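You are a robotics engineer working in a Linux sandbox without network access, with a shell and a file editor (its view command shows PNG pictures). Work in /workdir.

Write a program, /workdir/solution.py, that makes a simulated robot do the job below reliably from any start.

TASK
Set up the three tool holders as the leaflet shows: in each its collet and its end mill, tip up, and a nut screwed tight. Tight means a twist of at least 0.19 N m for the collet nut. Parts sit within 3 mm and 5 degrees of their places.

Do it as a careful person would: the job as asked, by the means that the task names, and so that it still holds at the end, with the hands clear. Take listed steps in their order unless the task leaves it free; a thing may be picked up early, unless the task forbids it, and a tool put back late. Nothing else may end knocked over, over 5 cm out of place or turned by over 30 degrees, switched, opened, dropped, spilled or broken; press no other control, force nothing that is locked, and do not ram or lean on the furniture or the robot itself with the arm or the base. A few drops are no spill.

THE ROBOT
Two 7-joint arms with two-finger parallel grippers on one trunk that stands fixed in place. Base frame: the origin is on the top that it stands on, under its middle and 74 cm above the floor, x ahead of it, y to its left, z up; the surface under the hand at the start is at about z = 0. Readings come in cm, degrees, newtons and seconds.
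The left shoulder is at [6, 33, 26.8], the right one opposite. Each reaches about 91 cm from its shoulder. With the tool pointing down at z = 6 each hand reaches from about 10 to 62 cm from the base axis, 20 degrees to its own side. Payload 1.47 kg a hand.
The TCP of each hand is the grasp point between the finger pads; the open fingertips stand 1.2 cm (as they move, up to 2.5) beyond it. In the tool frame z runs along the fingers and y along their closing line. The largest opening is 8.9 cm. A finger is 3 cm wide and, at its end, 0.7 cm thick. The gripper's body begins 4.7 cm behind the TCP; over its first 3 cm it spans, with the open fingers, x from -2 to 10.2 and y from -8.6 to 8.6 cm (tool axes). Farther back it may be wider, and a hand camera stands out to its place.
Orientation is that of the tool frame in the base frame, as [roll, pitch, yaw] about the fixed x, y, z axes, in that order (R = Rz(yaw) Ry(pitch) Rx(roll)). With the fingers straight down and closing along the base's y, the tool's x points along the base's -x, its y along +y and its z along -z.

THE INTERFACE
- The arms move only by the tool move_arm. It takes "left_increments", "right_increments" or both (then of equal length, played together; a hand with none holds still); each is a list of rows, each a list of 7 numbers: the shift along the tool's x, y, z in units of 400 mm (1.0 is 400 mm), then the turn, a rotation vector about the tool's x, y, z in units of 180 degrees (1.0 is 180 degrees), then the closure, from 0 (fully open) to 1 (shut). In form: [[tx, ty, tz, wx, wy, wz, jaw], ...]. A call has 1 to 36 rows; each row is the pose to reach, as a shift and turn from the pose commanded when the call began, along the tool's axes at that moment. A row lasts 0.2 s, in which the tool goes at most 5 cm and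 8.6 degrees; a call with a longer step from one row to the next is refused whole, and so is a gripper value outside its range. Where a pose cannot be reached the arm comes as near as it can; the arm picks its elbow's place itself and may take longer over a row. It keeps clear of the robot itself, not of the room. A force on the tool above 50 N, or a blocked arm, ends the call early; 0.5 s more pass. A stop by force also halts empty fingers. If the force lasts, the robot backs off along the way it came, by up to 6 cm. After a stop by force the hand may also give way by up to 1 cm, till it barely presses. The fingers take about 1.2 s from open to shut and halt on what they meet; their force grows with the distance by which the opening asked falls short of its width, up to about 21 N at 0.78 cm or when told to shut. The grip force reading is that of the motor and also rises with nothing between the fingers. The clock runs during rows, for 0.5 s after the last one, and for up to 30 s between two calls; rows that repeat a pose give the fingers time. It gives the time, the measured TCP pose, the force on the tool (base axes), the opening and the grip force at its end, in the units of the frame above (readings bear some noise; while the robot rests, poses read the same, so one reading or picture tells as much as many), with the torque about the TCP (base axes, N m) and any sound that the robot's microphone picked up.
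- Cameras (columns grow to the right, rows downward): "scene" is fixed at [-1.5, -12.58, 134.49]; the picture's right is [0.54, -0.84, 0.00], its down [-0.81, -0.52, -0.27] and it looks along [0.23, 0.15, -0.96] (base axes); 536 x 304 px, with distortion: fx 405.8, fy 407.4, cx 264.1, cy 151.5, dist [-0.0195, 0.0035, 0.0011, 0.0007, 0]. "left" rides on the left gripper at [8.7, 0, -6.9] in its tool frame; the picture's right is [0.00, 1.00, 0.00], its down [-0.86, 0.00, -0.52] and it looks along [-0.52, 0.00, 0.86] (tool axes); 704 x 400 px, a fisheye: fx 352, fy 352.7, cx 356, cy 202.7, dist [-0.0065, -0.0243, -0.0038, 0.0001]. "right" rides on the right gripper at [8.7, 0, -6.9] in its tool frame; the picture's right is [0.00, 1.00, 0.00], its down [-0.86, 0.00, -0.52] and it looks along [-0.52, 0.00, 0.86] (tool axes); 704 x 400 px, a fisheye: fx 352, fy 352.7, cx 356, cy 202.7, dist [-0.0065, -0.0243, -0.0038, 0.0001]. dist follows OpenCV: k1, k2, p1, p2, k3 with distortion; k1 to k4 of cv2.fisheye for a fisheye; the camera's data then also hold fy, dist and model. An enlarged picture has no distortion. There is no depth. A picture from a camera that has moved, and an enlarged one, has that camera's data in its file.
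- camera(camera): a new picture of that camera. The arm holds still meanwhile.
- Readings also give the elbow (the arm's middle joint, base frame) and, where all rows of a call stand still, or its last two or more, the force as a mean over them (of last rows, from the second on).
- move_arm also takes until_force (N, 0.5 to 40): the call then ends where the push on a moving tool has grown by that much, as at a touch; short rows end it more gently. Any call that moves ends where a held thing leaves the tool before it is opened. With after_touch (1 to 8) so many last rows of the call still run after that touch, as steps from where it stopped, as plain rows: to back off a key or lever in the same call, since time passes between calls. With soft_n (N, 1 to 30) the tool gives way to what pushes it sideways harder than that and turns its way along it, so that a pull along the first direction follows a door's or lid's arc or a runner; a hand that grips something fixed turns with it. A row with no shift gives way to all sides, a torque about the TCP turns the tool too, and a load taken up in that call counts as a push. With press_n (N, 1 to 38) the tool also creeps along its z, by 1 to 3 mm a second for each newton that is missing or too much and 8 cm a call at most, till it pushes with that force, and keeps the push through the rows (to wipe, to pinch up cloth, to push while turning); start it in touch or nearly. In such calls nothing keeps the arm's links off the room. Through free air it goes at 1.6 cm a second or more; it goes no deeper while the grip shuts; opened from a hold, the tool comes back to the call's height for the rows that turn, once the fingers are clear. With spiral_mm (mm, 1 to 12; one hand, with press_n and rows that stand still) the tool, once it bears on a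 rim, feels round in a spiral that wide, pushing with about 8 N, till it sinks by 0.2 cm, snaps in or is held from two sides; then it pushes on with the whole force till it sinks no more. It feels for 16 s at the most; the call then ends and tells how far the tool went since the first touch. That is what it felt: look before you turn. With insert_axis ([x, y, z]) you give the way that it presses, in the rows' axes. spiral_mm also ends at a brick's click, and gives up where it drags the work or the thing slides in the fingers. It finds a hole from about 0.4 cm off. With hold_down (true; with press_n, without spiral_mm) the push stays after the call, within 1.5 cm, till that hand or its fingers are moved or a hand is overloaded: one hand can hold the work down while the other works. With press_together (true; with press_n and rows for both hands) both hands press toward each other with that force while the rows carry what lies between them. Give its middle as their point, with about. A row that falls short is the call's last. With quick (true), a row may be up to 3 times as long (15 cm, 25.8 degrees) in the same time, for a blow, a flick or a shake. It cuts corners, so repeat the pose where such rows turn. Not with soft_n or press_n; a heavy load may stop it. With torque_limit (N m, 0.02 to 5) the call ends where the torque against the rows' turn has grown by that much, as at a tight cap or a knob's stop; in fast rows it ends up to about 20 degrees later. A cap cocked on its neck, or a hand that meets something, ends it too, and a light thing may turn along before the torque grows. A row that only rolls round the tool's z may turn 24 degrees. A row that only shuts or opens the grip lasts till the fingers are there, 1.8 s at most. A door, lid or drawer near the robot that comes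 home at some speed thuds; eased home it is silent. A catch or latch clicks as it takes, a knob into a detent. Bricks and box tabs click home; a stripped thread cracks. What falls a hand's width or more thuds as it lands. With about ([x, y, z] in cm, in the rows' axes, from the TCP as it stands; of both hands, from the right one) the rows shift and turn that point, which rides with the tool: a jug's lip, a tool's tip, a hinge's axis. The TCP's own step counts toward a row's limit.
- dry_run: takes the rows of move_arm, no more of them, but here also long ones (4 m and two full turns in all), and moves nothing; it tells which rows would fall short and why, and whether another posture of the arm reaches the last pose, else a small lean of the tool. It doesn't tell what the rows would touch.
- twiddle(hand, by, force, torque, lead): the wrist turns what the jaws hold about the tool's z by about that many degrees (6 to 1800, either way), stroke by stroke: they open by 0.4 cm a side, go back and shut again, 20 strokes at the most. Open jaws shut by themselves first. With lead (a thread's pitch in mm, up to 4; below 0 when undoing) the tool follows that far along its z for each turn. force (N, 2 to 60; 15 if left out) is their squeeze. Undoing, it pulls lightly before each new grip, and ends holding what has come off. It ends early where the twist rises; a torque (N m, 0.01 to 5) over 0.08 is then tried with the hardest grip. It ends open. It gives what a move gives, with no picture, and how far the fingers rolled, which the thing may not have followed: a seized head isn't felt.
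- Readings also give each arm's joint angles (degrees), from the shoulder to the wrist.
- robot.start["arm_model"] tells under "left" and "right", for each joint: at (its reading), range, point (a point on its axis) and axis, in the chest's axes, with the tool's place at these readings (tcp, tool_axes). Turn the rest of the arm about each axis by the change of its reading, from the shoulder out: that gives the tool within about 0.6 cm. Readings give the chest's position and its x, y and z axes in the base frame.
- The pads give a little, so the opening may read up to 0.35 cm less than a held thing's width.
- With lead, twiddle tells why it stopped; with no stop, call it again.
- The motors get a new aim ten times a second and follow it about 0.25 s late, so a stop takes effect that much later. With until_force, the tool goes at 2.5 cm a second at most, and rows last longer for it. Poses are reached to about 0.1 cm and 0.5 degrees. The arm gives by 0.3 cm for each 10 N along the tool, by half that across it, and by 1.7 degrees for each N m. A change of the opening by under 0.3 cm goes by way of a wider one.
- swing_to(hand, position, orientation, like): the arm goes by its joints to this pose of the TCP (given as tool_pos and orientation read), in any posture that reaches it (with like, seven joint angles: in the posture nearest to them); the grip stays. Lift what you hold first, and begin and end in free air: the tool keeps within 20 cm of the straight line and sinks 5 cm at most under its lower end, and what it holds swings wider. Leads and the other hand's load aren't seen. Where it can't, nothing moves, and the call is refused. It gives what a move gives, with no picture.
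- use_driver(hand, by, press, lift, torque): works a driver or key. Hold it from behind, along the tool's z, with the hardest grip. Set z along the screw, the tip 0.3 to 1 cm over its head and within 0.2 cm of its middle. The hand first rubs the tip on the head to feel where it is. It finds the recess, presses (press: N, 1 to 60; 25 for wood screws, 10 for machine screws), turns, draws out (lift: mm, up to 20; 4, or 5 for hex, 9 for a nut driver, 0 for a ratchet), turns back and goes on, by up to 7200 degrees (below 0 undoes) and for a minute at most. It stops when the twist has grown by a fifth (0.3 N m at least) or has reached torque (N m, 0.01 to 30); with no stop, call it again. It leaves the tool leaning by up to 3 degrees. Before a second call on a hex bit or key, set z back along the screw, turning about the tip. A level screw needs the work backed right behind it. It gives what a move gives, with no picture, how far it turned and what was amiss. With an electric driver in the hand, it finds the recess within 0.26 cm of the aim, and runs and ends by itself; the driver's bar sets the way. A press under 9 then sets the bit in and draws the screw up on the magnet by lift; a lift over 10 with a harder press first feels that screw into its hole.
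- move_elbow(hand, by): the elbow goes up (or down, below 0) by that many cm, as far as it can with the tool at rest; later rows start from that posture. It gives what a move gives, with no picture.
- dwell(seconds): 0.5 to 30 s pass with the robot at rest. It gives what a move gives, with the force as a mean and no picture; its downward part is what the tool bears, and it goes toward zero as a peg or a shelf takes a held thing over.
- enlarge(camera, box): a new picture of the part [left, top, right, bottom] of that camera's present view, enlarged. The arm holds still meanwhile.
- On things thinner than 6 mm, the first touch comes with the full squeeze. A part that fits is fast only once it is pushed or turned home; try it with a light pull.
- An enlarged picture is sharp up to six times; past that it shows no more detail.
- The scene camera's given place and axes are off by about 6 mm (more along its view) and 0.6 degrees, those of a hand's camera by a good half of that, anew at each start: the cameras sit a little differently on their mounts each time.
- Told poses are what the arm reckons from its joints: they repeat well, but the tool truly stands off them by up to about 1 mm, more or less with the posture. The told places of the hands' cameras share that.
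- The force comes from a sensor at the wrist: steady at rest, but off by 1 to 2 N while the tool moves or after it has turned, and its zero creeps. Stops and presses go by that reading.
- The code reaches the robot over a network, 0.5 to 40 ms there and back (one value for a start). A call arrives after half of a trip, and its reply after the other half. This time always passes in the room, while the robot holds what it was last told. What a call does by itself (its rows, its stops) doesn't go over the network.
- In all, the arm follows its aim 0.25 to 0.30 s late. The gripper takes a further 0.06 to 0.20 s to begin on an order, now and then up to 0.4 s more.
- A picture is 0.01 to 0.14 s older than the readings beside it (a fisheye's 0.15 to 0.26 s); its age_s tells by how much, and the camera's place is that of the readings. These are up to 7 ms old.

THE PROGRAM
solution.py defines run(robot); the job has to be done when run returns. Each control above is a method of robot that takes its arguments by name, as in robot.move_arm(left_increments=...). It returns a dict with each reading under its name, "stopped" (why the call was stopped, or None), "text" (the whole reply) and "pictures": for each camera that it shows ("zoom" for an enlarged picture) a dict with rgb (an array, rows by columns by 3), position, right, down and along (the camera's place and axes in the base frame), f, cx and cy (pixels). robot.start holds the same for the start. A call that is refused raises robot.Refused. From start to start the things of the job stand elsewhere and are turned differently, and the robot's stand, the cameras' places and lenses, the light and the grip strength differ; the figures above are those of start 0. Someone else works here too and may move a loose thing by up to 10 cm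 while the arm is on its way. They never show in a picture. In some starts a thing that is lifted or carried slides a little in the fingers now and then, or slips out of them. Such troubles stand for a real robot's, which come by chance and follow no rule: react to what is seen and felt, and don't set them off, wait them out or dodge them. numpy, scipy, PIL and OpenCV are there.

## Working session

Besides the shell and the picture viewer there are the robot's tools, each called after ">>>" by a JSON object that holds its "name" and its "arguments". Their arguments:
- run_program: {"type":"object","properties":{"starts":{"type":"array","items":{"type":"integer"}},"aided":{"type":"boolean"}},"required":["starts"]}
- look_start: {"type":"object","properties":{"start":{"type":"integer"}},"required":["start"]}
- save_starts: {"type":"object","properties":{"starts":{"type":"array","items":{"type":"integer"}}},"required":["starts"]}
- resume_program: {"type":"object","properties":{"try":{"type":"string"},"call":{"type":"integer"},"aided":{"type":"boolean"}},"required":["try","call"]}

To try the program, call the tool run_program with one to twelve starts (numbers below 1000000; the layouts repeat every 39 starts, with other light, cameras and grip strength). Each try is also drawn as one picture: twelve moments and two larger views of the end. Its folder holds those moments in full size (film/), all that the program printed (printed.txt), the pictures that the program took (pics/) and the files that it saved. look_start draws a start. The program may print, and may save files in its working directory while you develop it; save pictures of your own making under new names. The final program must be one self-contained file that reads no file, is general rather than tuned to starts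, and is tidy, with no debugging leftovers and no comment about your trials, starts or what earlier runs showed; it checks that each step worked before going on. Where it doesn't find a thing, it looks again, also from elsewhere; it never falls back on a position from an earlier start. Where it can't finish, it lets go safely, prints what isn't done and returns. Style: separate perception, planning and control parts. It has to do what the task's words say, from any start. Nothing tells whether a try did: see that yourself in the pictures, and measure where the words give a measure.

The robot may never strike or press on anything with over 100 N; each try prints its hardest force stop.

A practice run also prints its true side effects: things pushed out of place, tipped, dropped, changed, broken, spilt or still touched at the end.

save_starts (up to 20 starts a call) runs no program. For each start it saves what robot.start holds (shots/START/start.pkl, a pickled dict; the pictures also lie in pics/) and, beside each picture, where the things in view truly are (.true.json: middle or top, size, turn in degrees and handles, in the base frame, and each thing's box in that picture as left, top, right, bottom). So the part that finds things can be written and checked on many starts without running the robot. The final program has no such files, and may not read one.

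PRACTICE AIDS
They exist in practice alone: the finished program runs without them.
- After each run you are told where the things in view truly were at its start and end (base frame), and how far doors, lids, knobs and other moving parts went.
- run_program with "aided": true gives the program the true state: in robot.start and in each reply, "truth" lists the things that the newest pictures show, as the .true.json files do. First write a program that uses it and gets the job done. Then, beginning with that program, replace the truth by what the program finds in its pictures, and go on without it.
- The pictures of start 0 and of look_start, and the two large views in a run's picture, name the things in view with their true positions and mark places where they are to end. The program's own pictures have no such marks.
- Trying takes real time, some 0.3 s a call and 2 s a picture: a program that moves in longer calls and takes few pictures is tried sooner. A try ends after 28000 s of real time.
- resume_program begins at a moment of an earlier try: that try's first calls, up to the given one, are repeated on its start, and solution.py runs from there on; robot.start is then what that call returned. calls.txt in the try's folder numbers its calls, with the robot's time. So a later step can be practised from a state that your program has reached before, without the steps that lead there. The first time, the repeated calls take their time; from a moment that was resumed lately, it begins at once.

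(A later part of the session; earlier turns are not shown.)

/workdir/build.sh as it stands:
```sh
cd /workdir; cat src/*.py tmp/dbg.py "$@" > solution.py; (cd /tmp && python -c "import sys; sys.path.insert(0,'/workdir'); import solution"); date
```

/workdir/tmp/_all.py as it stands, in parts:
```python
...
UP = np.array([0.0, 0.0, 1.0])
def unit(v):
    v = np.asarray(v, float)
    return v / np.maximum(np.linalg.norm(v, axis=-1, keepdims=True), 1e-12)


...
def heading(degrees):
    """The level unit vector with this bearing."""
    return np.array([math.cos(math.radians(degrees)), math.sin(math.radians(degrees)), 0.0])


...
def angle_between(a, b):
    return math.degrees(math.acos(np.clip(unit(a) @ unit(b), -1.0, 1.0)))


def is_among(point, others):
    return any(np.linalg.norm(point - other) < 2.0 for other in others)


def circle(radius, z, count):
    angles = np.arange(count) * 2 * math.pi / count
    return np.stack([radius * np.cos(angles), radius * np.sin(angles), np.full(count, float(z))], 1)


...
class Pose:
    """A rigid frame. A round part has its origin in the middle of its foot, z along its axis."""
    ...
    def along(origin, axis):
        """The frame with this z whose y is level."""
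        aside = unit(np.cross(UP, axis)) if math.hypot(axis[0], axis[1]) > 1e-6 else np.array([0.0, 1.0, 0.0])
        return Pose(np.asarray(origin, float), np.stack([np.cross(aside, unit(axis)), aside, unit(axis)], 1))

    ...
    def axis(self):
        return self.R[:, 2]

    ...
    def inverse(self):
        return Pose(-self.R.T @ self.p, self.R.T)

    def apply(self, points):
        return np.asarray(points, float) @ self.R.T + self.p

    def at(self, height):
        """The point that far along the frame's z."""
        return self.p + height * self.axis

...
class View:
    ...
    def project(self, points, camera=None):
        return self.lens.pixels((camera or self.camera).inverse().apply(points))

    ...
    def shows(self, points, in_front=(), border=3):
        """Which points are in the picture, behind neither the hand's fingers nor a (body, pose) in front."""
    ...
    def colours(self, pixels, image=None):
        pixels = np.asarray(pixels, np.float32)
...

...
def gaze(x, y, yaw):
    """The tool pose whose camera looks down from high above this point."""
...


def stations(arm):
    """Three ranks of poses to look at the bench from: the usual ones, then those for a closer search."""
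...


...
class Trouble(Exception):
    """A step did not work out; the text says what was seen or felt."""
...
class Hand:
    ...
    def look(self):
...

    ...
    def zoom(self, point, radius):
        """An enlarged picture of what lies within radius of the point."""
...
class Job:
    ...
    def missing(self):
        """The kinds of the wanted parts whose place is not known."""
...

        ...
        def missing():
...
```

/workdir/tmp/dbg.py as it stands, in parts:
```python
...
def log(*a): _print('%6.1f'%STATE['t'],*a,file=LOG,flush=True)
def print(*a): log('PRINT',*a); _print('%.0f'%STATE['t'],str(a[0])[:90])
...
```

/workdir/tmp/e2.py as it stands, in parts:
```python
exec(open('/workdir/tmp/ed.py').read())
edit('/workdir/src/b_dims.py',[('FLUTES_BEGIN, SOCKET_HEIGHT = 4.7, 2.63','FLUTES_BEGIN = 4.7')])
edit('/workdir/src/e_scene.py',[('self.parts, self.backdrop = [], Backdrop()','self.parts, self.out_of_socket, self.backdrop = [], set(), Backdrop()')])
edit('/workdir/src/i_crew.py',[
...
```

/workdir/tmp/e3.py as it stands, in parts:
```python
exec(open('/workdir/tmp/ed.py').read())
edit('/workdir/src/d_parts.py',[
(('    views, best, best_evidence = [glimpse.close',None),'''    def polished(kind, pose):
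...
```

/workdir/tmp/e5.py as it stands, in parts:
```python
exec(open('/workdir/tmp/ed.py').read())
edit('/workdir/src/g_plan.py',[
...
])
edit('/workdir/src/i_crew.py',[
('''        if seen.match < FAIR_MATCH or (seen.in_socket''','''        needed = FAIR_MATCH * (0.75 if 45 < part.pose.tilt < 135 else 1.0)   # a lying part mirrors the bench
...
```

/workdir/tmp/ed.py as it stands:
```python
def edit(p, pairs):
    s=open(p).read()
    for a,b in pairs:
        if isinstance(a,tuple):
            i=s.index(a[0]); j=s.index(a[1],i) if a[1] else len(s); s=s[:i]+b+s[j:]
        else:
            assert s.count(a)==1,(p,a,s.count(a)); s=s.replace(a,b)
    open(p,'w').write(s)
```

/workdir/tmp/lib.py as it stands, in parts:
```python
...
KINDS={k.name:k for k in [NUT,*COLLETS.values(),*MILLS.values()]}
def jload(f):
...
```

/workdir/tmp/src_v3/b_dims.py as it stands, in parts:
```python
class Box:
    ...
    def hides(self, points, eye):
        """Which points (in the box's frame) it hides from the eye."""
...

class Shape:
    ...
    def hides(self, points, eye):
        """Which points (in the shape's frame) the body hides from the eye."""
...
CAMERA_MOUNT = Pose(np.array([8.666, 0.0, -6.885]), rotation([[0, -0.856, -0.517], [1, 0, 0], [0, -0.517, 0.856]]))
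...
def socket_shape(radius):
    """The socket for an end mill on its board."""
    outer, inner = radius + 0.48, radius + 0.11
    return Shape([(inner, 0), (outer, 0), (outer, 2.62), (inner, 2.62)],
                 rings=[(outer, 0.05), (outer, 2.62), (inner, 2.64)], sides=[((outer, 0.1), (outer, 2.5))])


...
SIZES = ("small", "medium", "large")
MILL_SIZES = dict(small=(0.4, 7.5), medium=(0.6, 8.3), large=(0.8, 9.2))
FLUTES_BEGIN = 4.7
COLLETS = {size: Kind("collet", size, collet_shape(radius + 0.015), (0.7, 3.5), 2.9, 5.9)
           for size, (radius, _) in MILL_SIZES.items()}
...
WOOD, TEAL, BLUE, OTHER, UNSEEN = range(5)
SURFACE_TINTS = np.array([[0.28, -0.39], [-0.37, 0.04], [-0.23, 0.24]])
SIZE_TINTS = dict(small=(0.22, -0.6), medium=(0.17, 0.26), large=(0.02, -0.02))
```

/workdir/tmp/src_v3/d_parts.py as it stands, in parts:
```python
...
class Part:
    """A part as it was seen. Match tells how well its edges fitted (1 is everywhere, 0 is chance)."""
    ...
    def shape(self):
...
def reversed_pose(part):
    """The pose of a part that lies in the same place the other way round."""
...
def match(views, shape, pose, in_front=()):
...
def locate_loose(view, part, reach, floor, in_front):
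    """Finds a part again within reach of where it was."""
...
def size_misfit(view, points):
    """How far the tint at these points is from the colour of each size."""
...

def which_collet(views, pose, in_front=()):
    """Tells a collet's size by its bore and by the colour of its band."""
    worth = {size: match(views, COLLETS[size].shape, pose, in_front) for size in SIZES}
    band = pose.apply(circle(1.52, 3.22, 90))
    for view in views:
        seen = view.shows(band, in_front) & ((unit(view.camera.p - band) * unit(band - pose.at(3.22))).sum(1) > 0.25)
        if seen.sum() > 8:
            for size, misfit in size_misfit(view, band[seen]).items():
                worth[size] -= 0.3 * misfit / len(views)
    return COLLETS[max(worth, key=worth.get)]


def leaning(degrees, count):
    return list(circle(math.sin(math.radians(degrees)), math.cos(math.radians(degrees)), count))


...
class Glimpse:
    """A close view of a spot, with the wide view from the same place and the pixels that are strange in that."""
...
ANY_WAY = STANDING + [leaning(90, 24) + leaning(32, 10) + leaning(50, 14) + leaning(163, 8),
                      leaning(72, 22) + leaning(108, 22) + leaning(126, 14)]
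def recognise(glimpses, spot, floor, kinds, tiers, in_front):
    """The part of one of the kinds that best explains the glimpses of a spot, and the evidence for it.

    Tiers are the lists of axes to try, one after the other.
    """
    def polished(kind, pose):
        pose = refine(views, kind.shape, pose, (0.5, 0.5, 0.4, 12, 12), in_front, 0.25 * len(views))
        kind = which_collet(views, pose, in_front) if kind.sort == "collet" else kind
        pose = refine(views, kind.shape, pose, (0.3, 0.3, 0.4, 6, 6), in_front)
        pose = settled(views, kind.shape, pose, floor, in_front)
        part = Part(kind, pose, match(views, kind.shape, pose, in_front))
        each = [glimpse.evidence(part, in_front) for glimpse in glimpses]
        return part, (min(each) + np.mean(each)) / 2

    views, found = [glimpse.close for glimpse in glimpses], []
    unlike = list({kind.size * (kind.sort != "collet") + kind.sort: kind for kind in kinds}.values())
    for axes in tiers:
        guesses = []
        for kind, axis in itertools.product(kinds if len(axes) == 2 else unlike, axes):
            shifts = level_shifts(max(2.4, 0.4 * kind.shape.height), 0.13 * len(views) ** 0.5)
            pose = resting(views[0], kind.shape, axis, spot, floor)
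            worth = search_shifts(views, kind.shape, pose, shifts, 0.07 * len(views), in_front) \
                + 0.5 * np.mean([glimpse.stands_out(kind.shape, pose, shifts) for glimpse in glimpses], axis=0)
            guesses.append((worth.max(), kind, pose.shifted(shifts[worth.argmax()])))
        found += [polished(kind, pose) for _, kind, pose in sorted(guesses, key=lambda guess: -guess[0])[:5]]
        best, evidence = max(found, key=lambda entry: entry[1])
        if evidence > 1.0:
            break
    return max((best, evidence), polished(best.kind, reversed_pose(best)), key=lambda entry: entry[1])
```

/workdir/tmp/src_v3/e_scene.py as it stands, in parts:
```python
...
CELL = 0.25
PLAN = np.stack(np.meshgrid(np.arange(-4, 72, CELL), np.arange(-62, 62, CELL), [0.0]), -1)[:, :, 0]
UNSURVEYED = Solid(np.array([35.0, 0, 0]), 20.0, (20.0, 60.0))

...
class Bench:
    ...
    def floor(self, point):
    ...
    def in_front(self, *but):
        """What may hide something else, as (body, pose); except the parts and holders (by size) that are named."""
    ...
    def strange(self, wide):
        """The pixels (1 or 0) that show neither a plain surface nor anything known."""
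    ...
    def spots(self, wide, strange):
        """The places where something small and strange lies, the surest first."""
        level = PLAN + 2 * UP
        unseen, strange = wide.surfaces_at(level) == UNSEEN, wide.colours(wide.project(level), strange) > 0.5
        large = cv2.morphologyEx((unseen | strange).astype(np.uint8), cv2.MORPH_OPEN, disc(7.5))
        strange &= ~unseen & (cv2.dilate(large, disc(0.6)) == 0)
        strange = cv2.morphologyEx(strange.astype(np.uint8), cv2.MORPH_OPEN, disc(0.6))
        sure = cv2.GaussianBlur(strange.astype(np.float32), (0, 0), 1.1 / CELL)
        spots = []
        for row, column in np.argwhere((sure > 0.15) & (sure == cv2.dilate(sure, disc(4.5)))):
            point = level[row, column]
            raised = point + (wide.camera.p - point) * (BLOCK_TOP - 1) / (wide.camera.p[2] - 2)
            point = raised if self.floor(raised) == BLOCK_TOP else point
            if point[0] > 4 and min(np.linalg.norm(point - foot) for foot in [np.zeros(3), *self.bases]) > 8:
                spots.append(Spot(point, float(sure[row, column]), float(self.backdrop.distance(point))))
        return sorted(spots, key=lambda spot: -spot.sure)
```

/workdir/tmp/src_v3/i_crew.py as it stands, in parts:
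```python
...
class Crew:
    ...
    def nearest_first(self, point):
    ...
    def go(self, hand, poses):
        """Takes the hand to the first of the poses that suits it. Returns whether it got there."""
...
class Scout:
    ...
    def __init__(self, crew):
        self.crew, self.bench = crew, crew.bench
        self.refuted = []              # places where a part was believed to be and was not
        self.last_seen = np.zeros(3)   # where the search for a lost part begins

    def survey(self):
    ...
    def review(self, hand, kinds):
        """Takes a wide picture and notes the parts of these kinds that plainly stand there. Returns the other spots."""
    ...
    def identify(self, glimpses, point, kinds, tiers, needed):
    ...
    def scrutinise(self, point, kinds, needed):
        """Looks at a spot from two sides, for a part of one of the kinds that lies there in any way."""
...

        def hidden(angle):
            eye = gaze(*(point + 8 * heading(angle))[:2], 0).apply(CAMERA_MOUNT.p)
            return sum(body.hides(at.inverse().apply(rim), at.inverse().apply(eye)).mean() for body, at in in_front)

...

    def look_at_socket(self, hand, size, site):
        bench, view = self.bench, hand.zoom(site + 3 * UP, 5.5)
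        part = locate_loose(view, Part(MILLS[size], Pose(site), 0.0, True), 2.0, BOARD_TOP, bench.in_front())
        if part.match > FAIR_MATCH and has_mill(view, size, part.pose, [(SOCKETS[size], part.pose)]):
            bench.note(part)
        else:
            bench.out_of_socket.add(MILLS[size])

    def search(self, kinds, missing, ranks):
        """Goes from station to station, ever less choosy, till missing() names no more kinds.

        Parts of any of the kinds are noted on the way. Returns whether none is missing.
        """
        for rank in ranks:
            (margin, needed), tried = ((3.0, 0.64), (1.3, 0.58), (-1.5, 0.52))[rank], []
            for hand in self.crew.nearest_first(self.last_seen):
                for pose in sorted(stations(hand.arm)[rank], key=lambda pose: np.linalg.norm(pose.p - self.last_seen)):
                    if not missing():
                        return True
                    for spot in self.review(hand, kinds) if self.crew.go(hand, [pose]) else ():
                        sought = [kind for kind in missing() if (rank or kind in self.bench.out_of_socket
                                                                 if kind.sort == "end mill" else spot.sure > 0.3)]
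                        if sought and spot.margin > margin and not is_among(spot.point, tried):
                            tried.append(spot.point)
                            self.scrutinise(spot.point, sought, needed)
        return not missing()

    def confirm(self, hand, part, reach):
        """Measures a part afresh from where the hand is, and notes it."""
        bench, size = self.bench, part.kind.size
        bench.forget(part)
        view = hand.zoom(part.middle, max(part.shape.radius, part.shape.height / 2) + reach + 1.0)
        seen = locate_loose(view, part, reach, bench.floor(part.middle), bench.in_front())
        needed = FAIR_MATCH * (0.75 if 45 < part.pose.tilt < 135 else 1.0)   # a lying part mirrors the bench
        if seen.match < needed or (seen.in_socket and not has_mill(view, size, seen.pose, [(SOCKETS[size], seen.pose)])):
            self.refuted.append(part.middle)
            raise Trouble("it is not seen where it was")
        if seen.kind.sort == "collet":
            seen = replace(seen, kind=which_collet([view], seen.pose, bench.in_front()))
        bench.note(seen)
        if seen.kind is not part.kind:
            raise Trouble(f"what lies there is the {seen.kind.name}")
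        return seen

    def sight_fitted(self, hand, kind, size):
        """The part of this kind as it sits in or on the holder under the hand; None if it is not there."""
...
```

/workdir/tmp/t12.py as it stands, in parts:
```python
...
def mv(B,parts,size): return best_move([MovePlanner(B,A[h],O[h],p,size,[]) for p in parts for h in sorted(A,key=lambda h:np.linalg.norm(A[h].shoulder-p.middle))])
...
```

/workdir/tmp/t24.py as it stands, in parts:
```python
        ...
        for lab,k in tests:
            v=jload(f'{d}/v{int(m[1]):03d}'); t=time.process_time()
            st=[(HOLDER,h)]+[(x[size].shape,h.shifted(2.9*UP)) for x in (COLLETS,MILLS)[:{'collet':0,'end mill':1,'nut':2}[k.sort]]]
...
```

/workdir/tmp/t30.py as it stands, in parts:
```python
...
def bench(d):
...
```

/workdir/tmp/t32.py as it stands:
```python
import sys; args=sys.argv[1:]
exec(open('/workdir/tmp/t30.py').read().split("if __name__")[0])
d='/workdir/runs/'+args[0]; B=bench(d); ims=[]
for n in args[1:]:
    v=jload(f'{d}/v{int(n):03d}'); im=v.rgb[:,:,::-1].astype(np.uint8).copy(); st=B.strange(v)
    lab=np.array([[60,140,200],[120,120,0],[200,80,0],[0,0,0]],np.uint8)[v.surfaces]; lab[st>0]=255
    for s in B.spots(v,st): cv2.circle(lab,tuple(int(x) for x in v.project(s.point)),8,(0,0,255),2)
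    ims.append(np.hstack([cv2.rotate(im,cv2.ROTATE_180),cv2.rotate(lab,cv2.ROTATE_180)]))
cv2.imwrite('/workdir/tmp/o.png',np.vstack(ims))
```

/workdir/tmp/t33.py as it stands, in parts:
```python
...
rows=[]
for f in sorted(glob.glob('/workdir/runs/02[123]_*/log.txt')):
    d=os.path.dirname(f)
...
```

View /workdir/tmp/o.png

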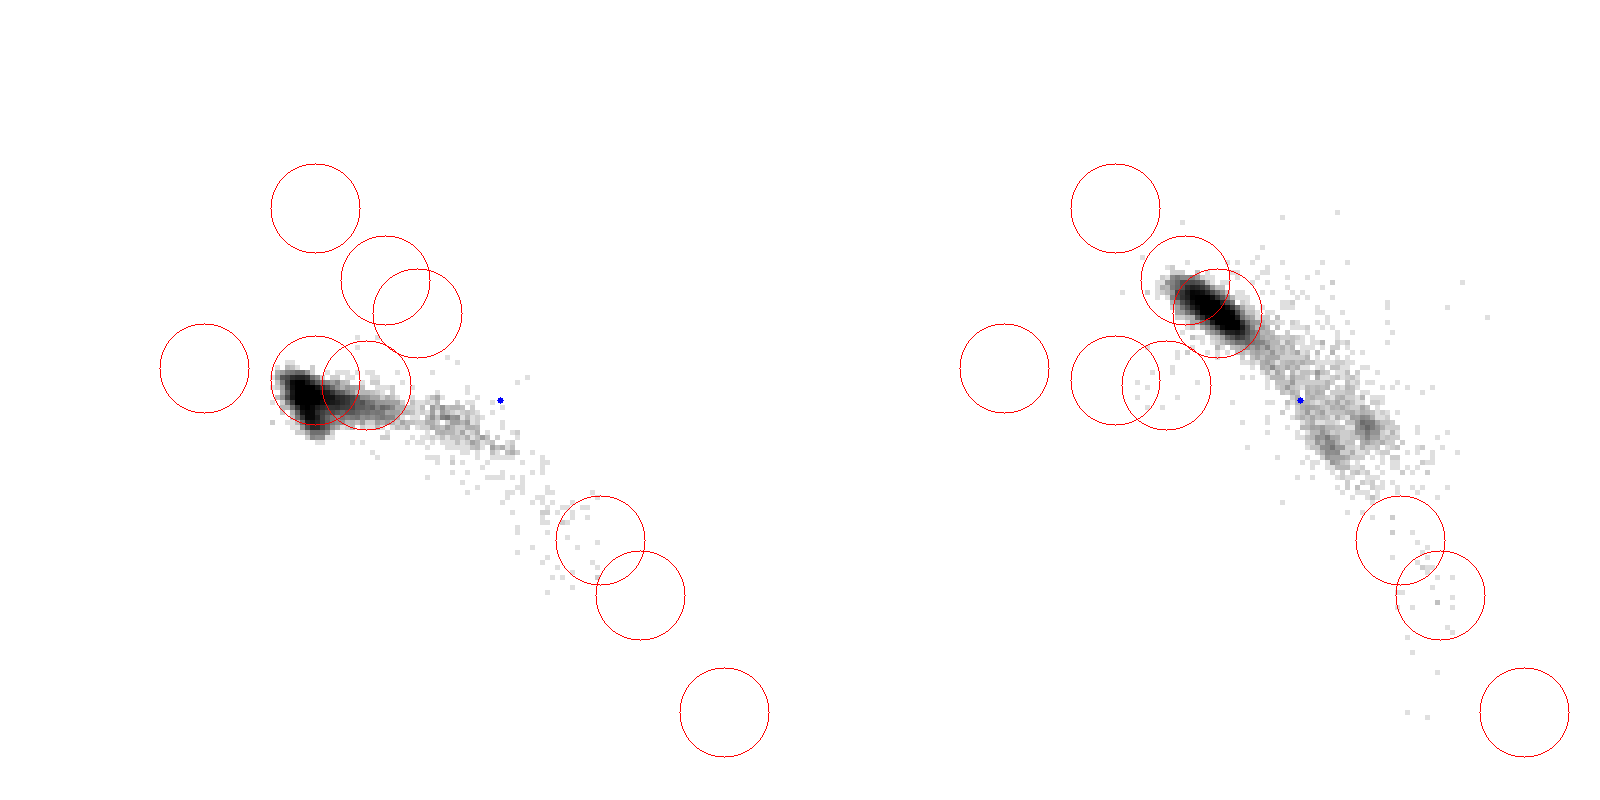

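```bash
cd /workdir && cat > tmp/e1.py <<'EOF'
exec(open('/workdir/tmp/ed.py').read())
edit('/workdir/src/b_dims.py',[("[[0.28, -0.39], [-0.37, 0.04], [-0.23, 0.24]]","[[0.28, -0.39], [-0.36, -0.01], [-0.21, 0.21]]")])
edit('/workdir/src/e_scene.py',[("np.arange(-4, 72, CELL)","np.arange(-8, 72, CELL)"),("if point[0] > 4 and","if point[0] > -4 and")])
edit('/workdir/src/d_parts.py',[
(("def which_collet(","def leaning("),'''def girdle(view, pose, height, in_front):
    """Points round a collet at this height, and which of them face the camera."""
    points = pose.apply(circle(1.51, height, 90))
    facing = (unit(view.camera.p - points) * unit(points - pose.at(height))).sum(1) > 0.2
    return points, facing & view.shows(points, in_front)


def which_collet(views, pose, in_front):
    """Tells a collet's size by its bore and by the colour of its band."""
    worth = {size: match(views, COLLETS[size].shape, pose, in_front) for size in SIZES}
    for view in views:
        band, seen = girdle(view, pose, COLLET_BAND, in_front)
        if seen.sum() > 8:
            for size, misfit in size_misfit(view, band[seen]).items():
                worth[size] -= 0.3 * misfit / len(views)
    return COLLETS[max(worth, key=worth.get)]


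def band_contrast(views, part, in_front):
    """How much a collet's band differs from the steel below it; next to 0 if the part is the other way round."""
    contrasts = [0.0]
    for view in views if part.kind.sort == "collet" else ():
        (band, seen), (steel, also_seen) = (girdle(view, part.pose, COLLET_BAND - by, in_front) for by in (0, 0.52))
        if (seen & also_seen).sum() > 5:
            step = np.subtract(*(np.log(view.colours(view.project(points[seen & also_seen])) + 10)
                                 for points in (band, steel)))
            contrasts.append(np.median(np.linalg.norm(step - 0.7 * step.mean(1, keepdims=True), axis=1)))
    return float(max(contrasts))


def right_way_up(view, part, floor, in_front):
    """The part as it is or, if that plainly fits better, turned end over end."""
    if part.in_socket:
        return part
    other = locate_loose(view, replace(part, pose=reversed_pose(part)), 0.3, floor, in_front)
    worth = [way.match + band_contrast([view], way, in_front) for way in (part, other)]
    return other if worth[1] > worth[0] + 0.15 else part


'''),
("""    return max((best, evidence), polished(best.kind, reversed_pose(best)), key=lambda entry: entry[1])
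""","""    return max((best, evidence), polished(best.kind, reversed_pose(best)),
               key=lambda entry: entry[1] + band_contrast(views, entry[0], in_front))
""")])
edit('/workdir/src/b_dims.py',[("FLUTES_BEGIN = 4.7\n","FLUTES_BEGIN, COLLET_BAND = 4.7, 3.22\n")])
edit('/workdir/src/i_crew.py',[
("""        self.refuted = []              # places where a part was believed to be and was not
        self.last_seen = np.zeros(3)   # where the search for a lost part begins
""","""        self.refuted = []       # places where a part was believed to be and was not
        self.last_seen = None   # where the search for a lost part begins
"""),
("gaze(*(point + 8 * heading(angle))[:2], 0)","gaze(*(point + aside * heading(angle))[:2], 0)"),
(("        def hidden(angle):","    def look_at_socket"),'''        def hidden(way):
            eye = gaze(*(point + way[0] * heading(way[1]))[:2], 0).apply(CAMERA_MOUNT.p)
            return sum(body.hides(at.inverse().apply(rim), at.inverse().apply(eye)).mean() for body, at in in_front)

        ways = sorted(itertools.product((14, 7), range(0, 360, 45)), key=hidden)
        for hand, (aside, angle) in itertools.product(self.crew.nearest_first(point), ways):
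            if all(heading(angle) @ heading(other) < 0.1 for other in bearings):
                x, y, _ = point + aside * heading(angle)
                if self.crew.go(hand, [gaze(x, y, angle + by) for by in (180, 135, 225, 90, 270)]):
                    wide = hand.look()
                    glimpses.append(Glimpse(hand.zoom(point, 6.5), wide, bench.strange(wide)))
                    bearings.append(angle)
            if len(glimpses) == 2:
                self.identify(glimpses, point, kinds, ANY_WAY, needed)
                return

'''),
(("    def search(self","    def confirm("),'''    def viewpoints(self, rank):
        """Hands, each with poses of which one will do: first over the place of the last trouble, then the stations."""
        near = np.zeros(3) if self.last_seen is None else self.last_seen
        hands = self.crew.nearest_first(near)
        if rank == 0 and self.last_seen is not None:
            yield hands[0], [gaze(max(near[0], 12) + by, near[1], yaw) for by in (0, 6) for yaw in range(0, 360, 45)]
        for hand in hands:
            for pose in sorted(stations(hand.arm)[rank], key=lambda pose: np.linalg.norm(pose.p - near)):
                yield hand, [pose]

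    def search(self, kinds, missing, ranks):
        """Goes from station to station, ever less choosy, till missing() names no more kinds.

        Parts of any of the kinds are noted on the way. Returns whether none is missing.
        """
        def may_be(kind, spot, rank):
            if kind.sort == "end mill":
                return rank > 0 or kind in self.bench.out_of_socket
            return spot.sure > 0.3

        for rank in ranks:
            (margin, needed), tried = ((3.0, 0.64), (1.3, 0.58), (-1.5, 0.52))[rank], []
            for hand, poses in self.viewpoints(rank):
                if not missing():
                    return True
                for spot in self.review(hand, kinds) if self.crew.go(hand, poses) else ():
                    sought = [kind for kind in missing() if may_be(kind, spot, rank)]
                    if sought and spot.margin > margin and not is_among(spot.point, tried):
                        tried.append(spot.point)
                        self.scrutinise(spot.point, sought, needed)
        return not missing()

'''),
("""        seen = locate_loose(view, part, reach, bench.floor(part.middle), bench.in_front())
        needed""","""        floor, in_front = bench.floor(part.middle), bench.in_front()
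        seen = right_way_up(view, locate_loose(view, part, reach, floor, in_front), floor, in_front)
        needed"""),
("which_collet([view], seen.pose, bench.in_front())","which_collet([view], seen.pose, in_front)"),
("""            raise Trouble(f"what lies there is the {seen.kind.name}")
""","""            raise Trouble(f"what lies there is the {seen.kind.name}")
        if angle_between(seen.pose.axis, part.pose.axis) > 30:
            raise Trouble("it lies another way round")
""")])
EOF
python tmp/e1.py && sh build.sh && python tmp/t32.py 023_start22 39 75
cat > tmp/t35.py <<'EOF'
exec(open('/workdir/tmp/t30.py').read().split("if __name__")[0])
rows=[]
for f in sorted(glob.glob('/workdir/runs/02[123]_*/log.txt')):
    d=os.path.dirname(f); B=bench(d)
    for l in open(f):
        m=re.search(r'locate_loose v(\d+) \S+ ([\w ]+?) \[(.*?)\] t([\d.]+) m([\d.]+) \| true ([\w ]+) d=\[(.*?)\] t(\d+)',l)
        if not m or np.linalg.norm(np.array(m[7].split(),float))>.35: continue
        tt=int(m[8]); k=KINDS[m[2]]
        if k.sort=='end mill' and tt<8: continue
        v=jload(f'{d}/v{int(m[1]):03d}'); mid=np.array(m[3].split(),float)
        if tt<8 and hash(v.name)%4: continue
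        if 8<tt<172:
            # find the axis by search
            best=max(((match([v],k.shape,Pose.along(mid-a*k.shape.height/2,a)),tuple(a)) for a in leaning(tt,90)),key=lambda e:e[0]); ax=np.array(best[1])
        else: ax=UP*(1 if tt<90 else -1)
        fl=B.floor(mid); p=locate_loose(v,Part(k,Pose.along(mid-ax*k.shape.height/2,ax),0),.3,fl,[]); o=locate_loose(v,replace(p,pose=reversed_pose(p)),.3,fl,[])
        rows.append((k.name,tt,p.match-o.match,band_contrast([v],p,[])-band_contrast([v],o,[]),v.name[-16:]))
for name in KINDS:
    for lying in (0,1):
        R=sorted([r for r in rows if r[0]==name and (8<r[1]<172)==lying],key=lambda r:r[2]+r[3])
        if R: print(name,lying,len(R),'median %.2f'%np.median([r[2]+r[3] for r in R]),['t%d %.2f+%.2f %s'%r[1:] for r in R[:3]])
EOF
timeout 550 python tmp/t35.py
```

```text
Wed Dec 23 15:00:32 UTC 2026
nut 0 35 median 0.57 ['t180 0.42+0.00 022_start14/v121', 't180 0.42+0.00 022_start14/v119', 't0 0.50+0.00 022_start15/v088']
nut 1 26 median 0.58 ['t90 0.32+0.00 021_start10/v524', 't90 0.34+0.00 021_start10/v527', 't24 0.39+0.00 021_start11/v185']
small collet 0 15 median 0.67 ['t0 0.06+0.36 /021_start5/v033', 't0 0.07+0.37 /021_start5/v043', 't0 0.13+0.40 022_start16/v039']
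small collet 1 8 median 0.86 ['t90 0.17+0.65 /021_start6/v046', 't90 0.16+0.67 /021_start6/v044', 't89 0.18+0.66 /021_start3/v040']
medium collet 0 11 median 0.52 ['t0 0.09+0.24 022_start20/v051', 't0 0.09+0.27 022_start18/v047', 't0 0.16+0.21 /021_start5/v061']
medium collet 1 28 median 0.48 ['t90 0.05+0.33 022_start16/v063', 't90 0.13+0.26 /021_start3/v062', 't90 0.12+0.31 023_start12/v059']
large collet 0 14 median 0.37 ['t0 0.11+0.14 021_start10/v300', 't0 0.12+0.15 022_start23/v068', 't0 0.09+0.19 /021_start3/v075']
large collet 1 10 median 0.31 ['t90 0.15+0.11 022_start20/v065', 't90 0.16+0.11 022_start20/v067', 't90 0.15+0.13 /021_start5/v074']
medium end mill 1 8 median 0.22 ['t90 -0.01+0.00 /021_start5/v110', 't90 0.06+0.00 /021_start5/v112', 't90 0.15+0.00 /021_start5/v102']
```

View /workdir/tmp/o.png

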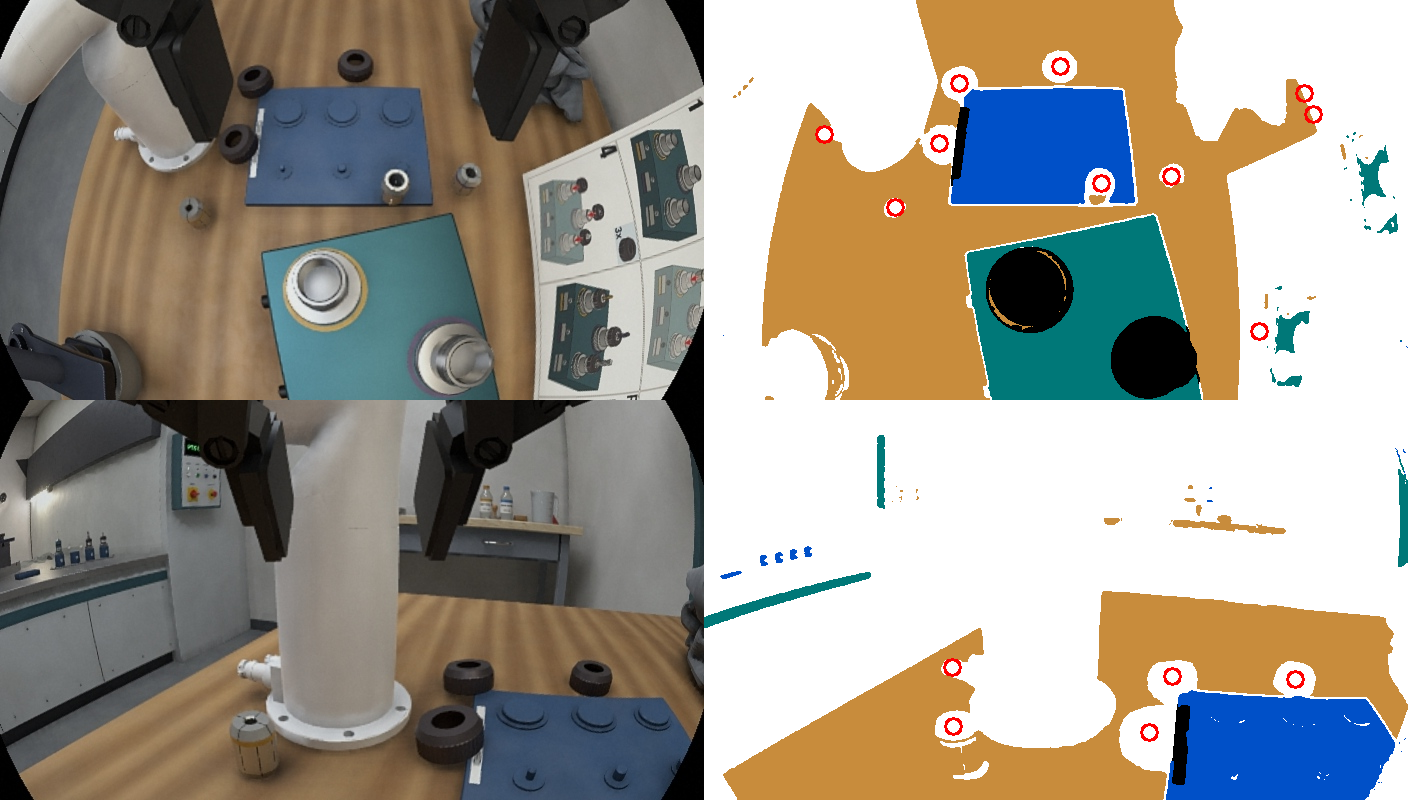

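```bash
cd /workdir && python - <<'EOF'
exec(open('/workdir/tmp/ed.py').read())
edit('/workdir/src/e_scene.py',[("""            if point[0] > -4 and min(np.linalg.norm(point - foot) for foot in [np.zeros(3), *self.bases]) > 8:
""","""            if point[0] > -4 and np.linalg.norm(point - feet, axis=1).min() > 8:
"""),("""        spots = []
        for row""","""        spots, feet = [], np.r_[[np.zeros(3)], self.bases, self.bases + CABLE_PLUG]
        for row"""),("UNSURVEYED = ","CABLE_PLUG = np.array([-5.0, 0, 0])   # from the foot of an arm\nUNSURVEYED = ")])
EOF
cat tmp/t26.py; cat tmp/t12.py | head -50; ls runs/023_start22/*.pkl | grep none
```

```text
# random drops: can the planner get the part home?
a=sys.argv if 'sys' in dir() else None
import sys; args=sys.argv[1:]; sys.argv=sys.argv[:1]
exec(open('/workdir/tmp/t12.py').read())
rng=np.random.default_rng(int(args[0])); res=[]
for n in range(int(args[1])):
    s=int(rng.integers(39)); B=bench(s); size=SIZES[rng.integers(3)]; j=rng.integers(3); k=steps(size)[j]
    if not B.loose(k): continue
    for z in SIZES:
        B.fitted[z]=steps(z)[:j+(SIZES.index(z)<SIZES.index(size))]
    old=B.loose(k)[0]; B.forget(old)
    for z in SIZES:
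        for f in B.fitted[z]:
            if B.loose(f): B.forget(B.loose(f)[0])
    sh=k.shape
    for t in range(500):
        mid=old.middle+(B.holders[size].p-old.middle)*rng.uniform(0,1)**1.5+rng.normal(0,5,3); mid[2]=0
        tilt=90 if j==1 else rng.choice([90,90,90,0,180] if j==0 else [0,180,180,90])
        ax=heading(rng.uniform(0,360))*math.sin(math.radians(tilt))+UP*math.cos(math.radians(tilt))
        p=Pose.along(mid-ax*sh.height/2,ax); p=p.shifted(UP*(B.floor(mid)-p.p[2]-sh.span(ax)[0]))
        pts=p.apply(np.concatenate([circle(sh.radius,z,12) for z in np.linspace(.1,sh.height-.1,6)]))
        if Room(B.solids(),B.backdrop,[(b,b+20*UP,5) for b in B.bases]).distance(pts[None]).min()>-.02 and mid[0]>3: break
    part=Part(k,p,1); B.parts.append(part); out=[]; t0=time.time(); ok=False
    gap=Room([x for x in B.solids(part) if x.top>B.floor(mid)+1],B.backdrop,[]).distance(pts[None]).min()
    for step in range(4):
        m=mv(B,[part],size)
        if m is None: out.append('NONE'); break
        B.forget(part); out.append(S(m)+(' END' if is_endwise(m.grip.held) else ''))
        if not m.place: ok=True; break
        part=Part(k,m.place,1); B.parts.append(part)
    res.append((ok,len(out)))
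    if not ok or len(out)>2: print(s,k.name,p.at(sh.height/2).round(1),'ax',ax.round(1),'gap%.1f'%gap,'%.0fs'%(time.time()-t0),' | '.join(out),flush=True)
print(len(res),sum(r[0] for r in res),np.bincount([r[1] for r in res]))
exec(open('/workdir/tmp/lib.py').read()); exec(open('/workdir/tmp/simbench.py').read())
import time
st=start(0); A={k:Arm(st,k) for k in('left','right')}
W={k:Pathfinder(a,Room([],Backdrop(),[]),hand_points(8.88)).posture([stations(a)[0][-1]]) for k,a in A.items()}
O={'left':A['right'].bulk(W['right']),'right':A['left'].bulk(W['left'])}
def S(m):
    g=m.grip; k=m.part.kind
    return f"{'L' if m.arm is A['left'] else 'R'} {k.name[:8]} ({m.part.middle[0]:.0f},{m.part.middle[1]:.0f}) t{m.part.pose.tilt:.0f} {'->%.0f '%m.place.tilt if m.place else ''}gt{math.degrees(math.asin(-g.held.axis[0])):.0f} fr{free_length(k,g.held):.1f} o{g.opening-2*k.shape.radius:.1f} c{g.cost:.1f}+{m.pick.cost:.1f}+{m.put.cost:.1f}"
def bench(s):
    B=true_bench(s)
    B.bare=(B.backdrop.distance(PLAN)>0)&(PLAN[...,0]>0)&(np.abs(PLAN[...,1])<55)
    for so in B.solids(): B.bare&=so.outside(PLAN)>0
    return B
def mv(B,parts,size): return best_move([MovePlanner(B,A[h],O[h],p,size,[]) for p in parts for h in sorted(A,key=lambda h:np.linalg.norm(A[h].shoulder-p.middle))])
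if __name__=='__main__' and len(sys.argv)>1:
  for s in map(int,sys.argv[1:]):
    B=bench(s); t0=time.time(); out=[]
    for k,size in [(K[z],z) for K in (COLLETS,MILLS) for z in SIZES]+[(NUT,z) for z in SIZES]:
        for step in range(3):
            if not B.loose(k): break
            m=mv(B,B.loose(k),size)
            if m is None: out.append(f'{k.name} NONE'); break
            B.forget(m.part)
            if m.cost>4.2 or m.place or step: out.append(S(m))
            if not m.place: break
            B.parts.append(Part(k,m.place,1))
        B.fitted[size].append(k)
    if out: print(s,'%.0fs'%(time.time()-t0),' | '.join(out),flush=True)
```

```bash
cd /workdir/tmp && cat > t36.py <<'EOF'
import sys; args=sys.argv[1:]; sys.argv=sys.argv[:1]
exec(open('/workdir/tmp/t12.py').read())
k=KINDS[args[0]]; s=22
for y in (42,24,21,18,14,10):
    out=[]
    for x in (0,4,8,12,16):
        B=bench(s); B.parts=[]
        if np.linalg.norm(np.array([x,y])-[6,33])<8: out.append('   -   '); continue
        part=Part(k,Pose(np.array([x,y,B.floor(np.array([x,y,0.]))])),1); B.parts.append(part); t0=time.time()
        m=mv(B,[part],'small')
        out.append('NONE' if m is None else '%s%s gt%.0f c%.1f'%('L' if m.arm is A['left'] else 'R','>%.0f'%m.place.tilt if m.place else '',math.degrees(math.asin(-m.grip.held.axis[0])),m.cost))
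    print(y,out,flush=True)
EOF
(timeout 560 python t36.py "small collet" > a.txt &  timeout 560 python t36.py nut > b.txt; wait); cat a.txt b.txt
```

```text
42 ['L gt30 c5.4', 'L>0 gt30 c6.1', 'L>0 gt30 c5.9', 'L gt30 c5.1', 'L gt30 c3.7']
24 ['L gt30 c5.4', 'L>0 gt30 c6.5', 'L>0 gt30 c6.3', 'L gt30 c5.3', 'L gt30 c3.9']
21 ['L gt30 c4.0', 'L gt30 c4.3', 'L gt30 c4.2', 'L gt30 c3.8', 'L gt20 c3.6']
18 ['L gt20 c3.8', 'L gt20 c3.8', 'L gt20 c3.6', 'L gt20 c3.4', 'L gt10 c2.9']
14 ['L gt10 c3.0', 'L gt10 c3.1', 'L gt10 c2.8', 'L gt10 c2.6', 'L gt10 c2.6']
10 ['L gt-0 c2.7', 'L gt-0 c2.6', 'L gt-0 c2.4', 'L gt-0 c2.2', 'L gt-0 c2.0']
42 ['L gt30 c6.4', 'NONE', 'NONE', 'L gt30 c6.0', 'L gt30 c4.9']
24 ['L gt30 c6.3', 'NONE', 'NONE', 'L gt30 c6.1', 'L gt30 c5.4']
21 ['L gt30 c4.9', 'L gt30 c5.2', 'L gt30 c5.1', 'L gt30 c4.6', 'L gt30 c4.8']
18 ['L gt20 c4.7', 'L gt20 c4.6', 'L gt20 c4.5', 'L gt20 c4.4', 'L gt10 c4.1']
14 ['L gt10 c3.9', 'R gt-0 c2.5', 'R gt-0 c2.6', 'R gt-0 c2.5', 'R gt-0 c2.2']
10 ['L gt-0 c3.4', 'L gt-0 c3.3', 'L gt-0 c3.0', 'L gt-0 c2.7', 'L gt-0 c2.5']
```

```bash
cd /workdir && sh build.sh
```

```text
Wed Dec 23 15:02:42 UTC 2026
```

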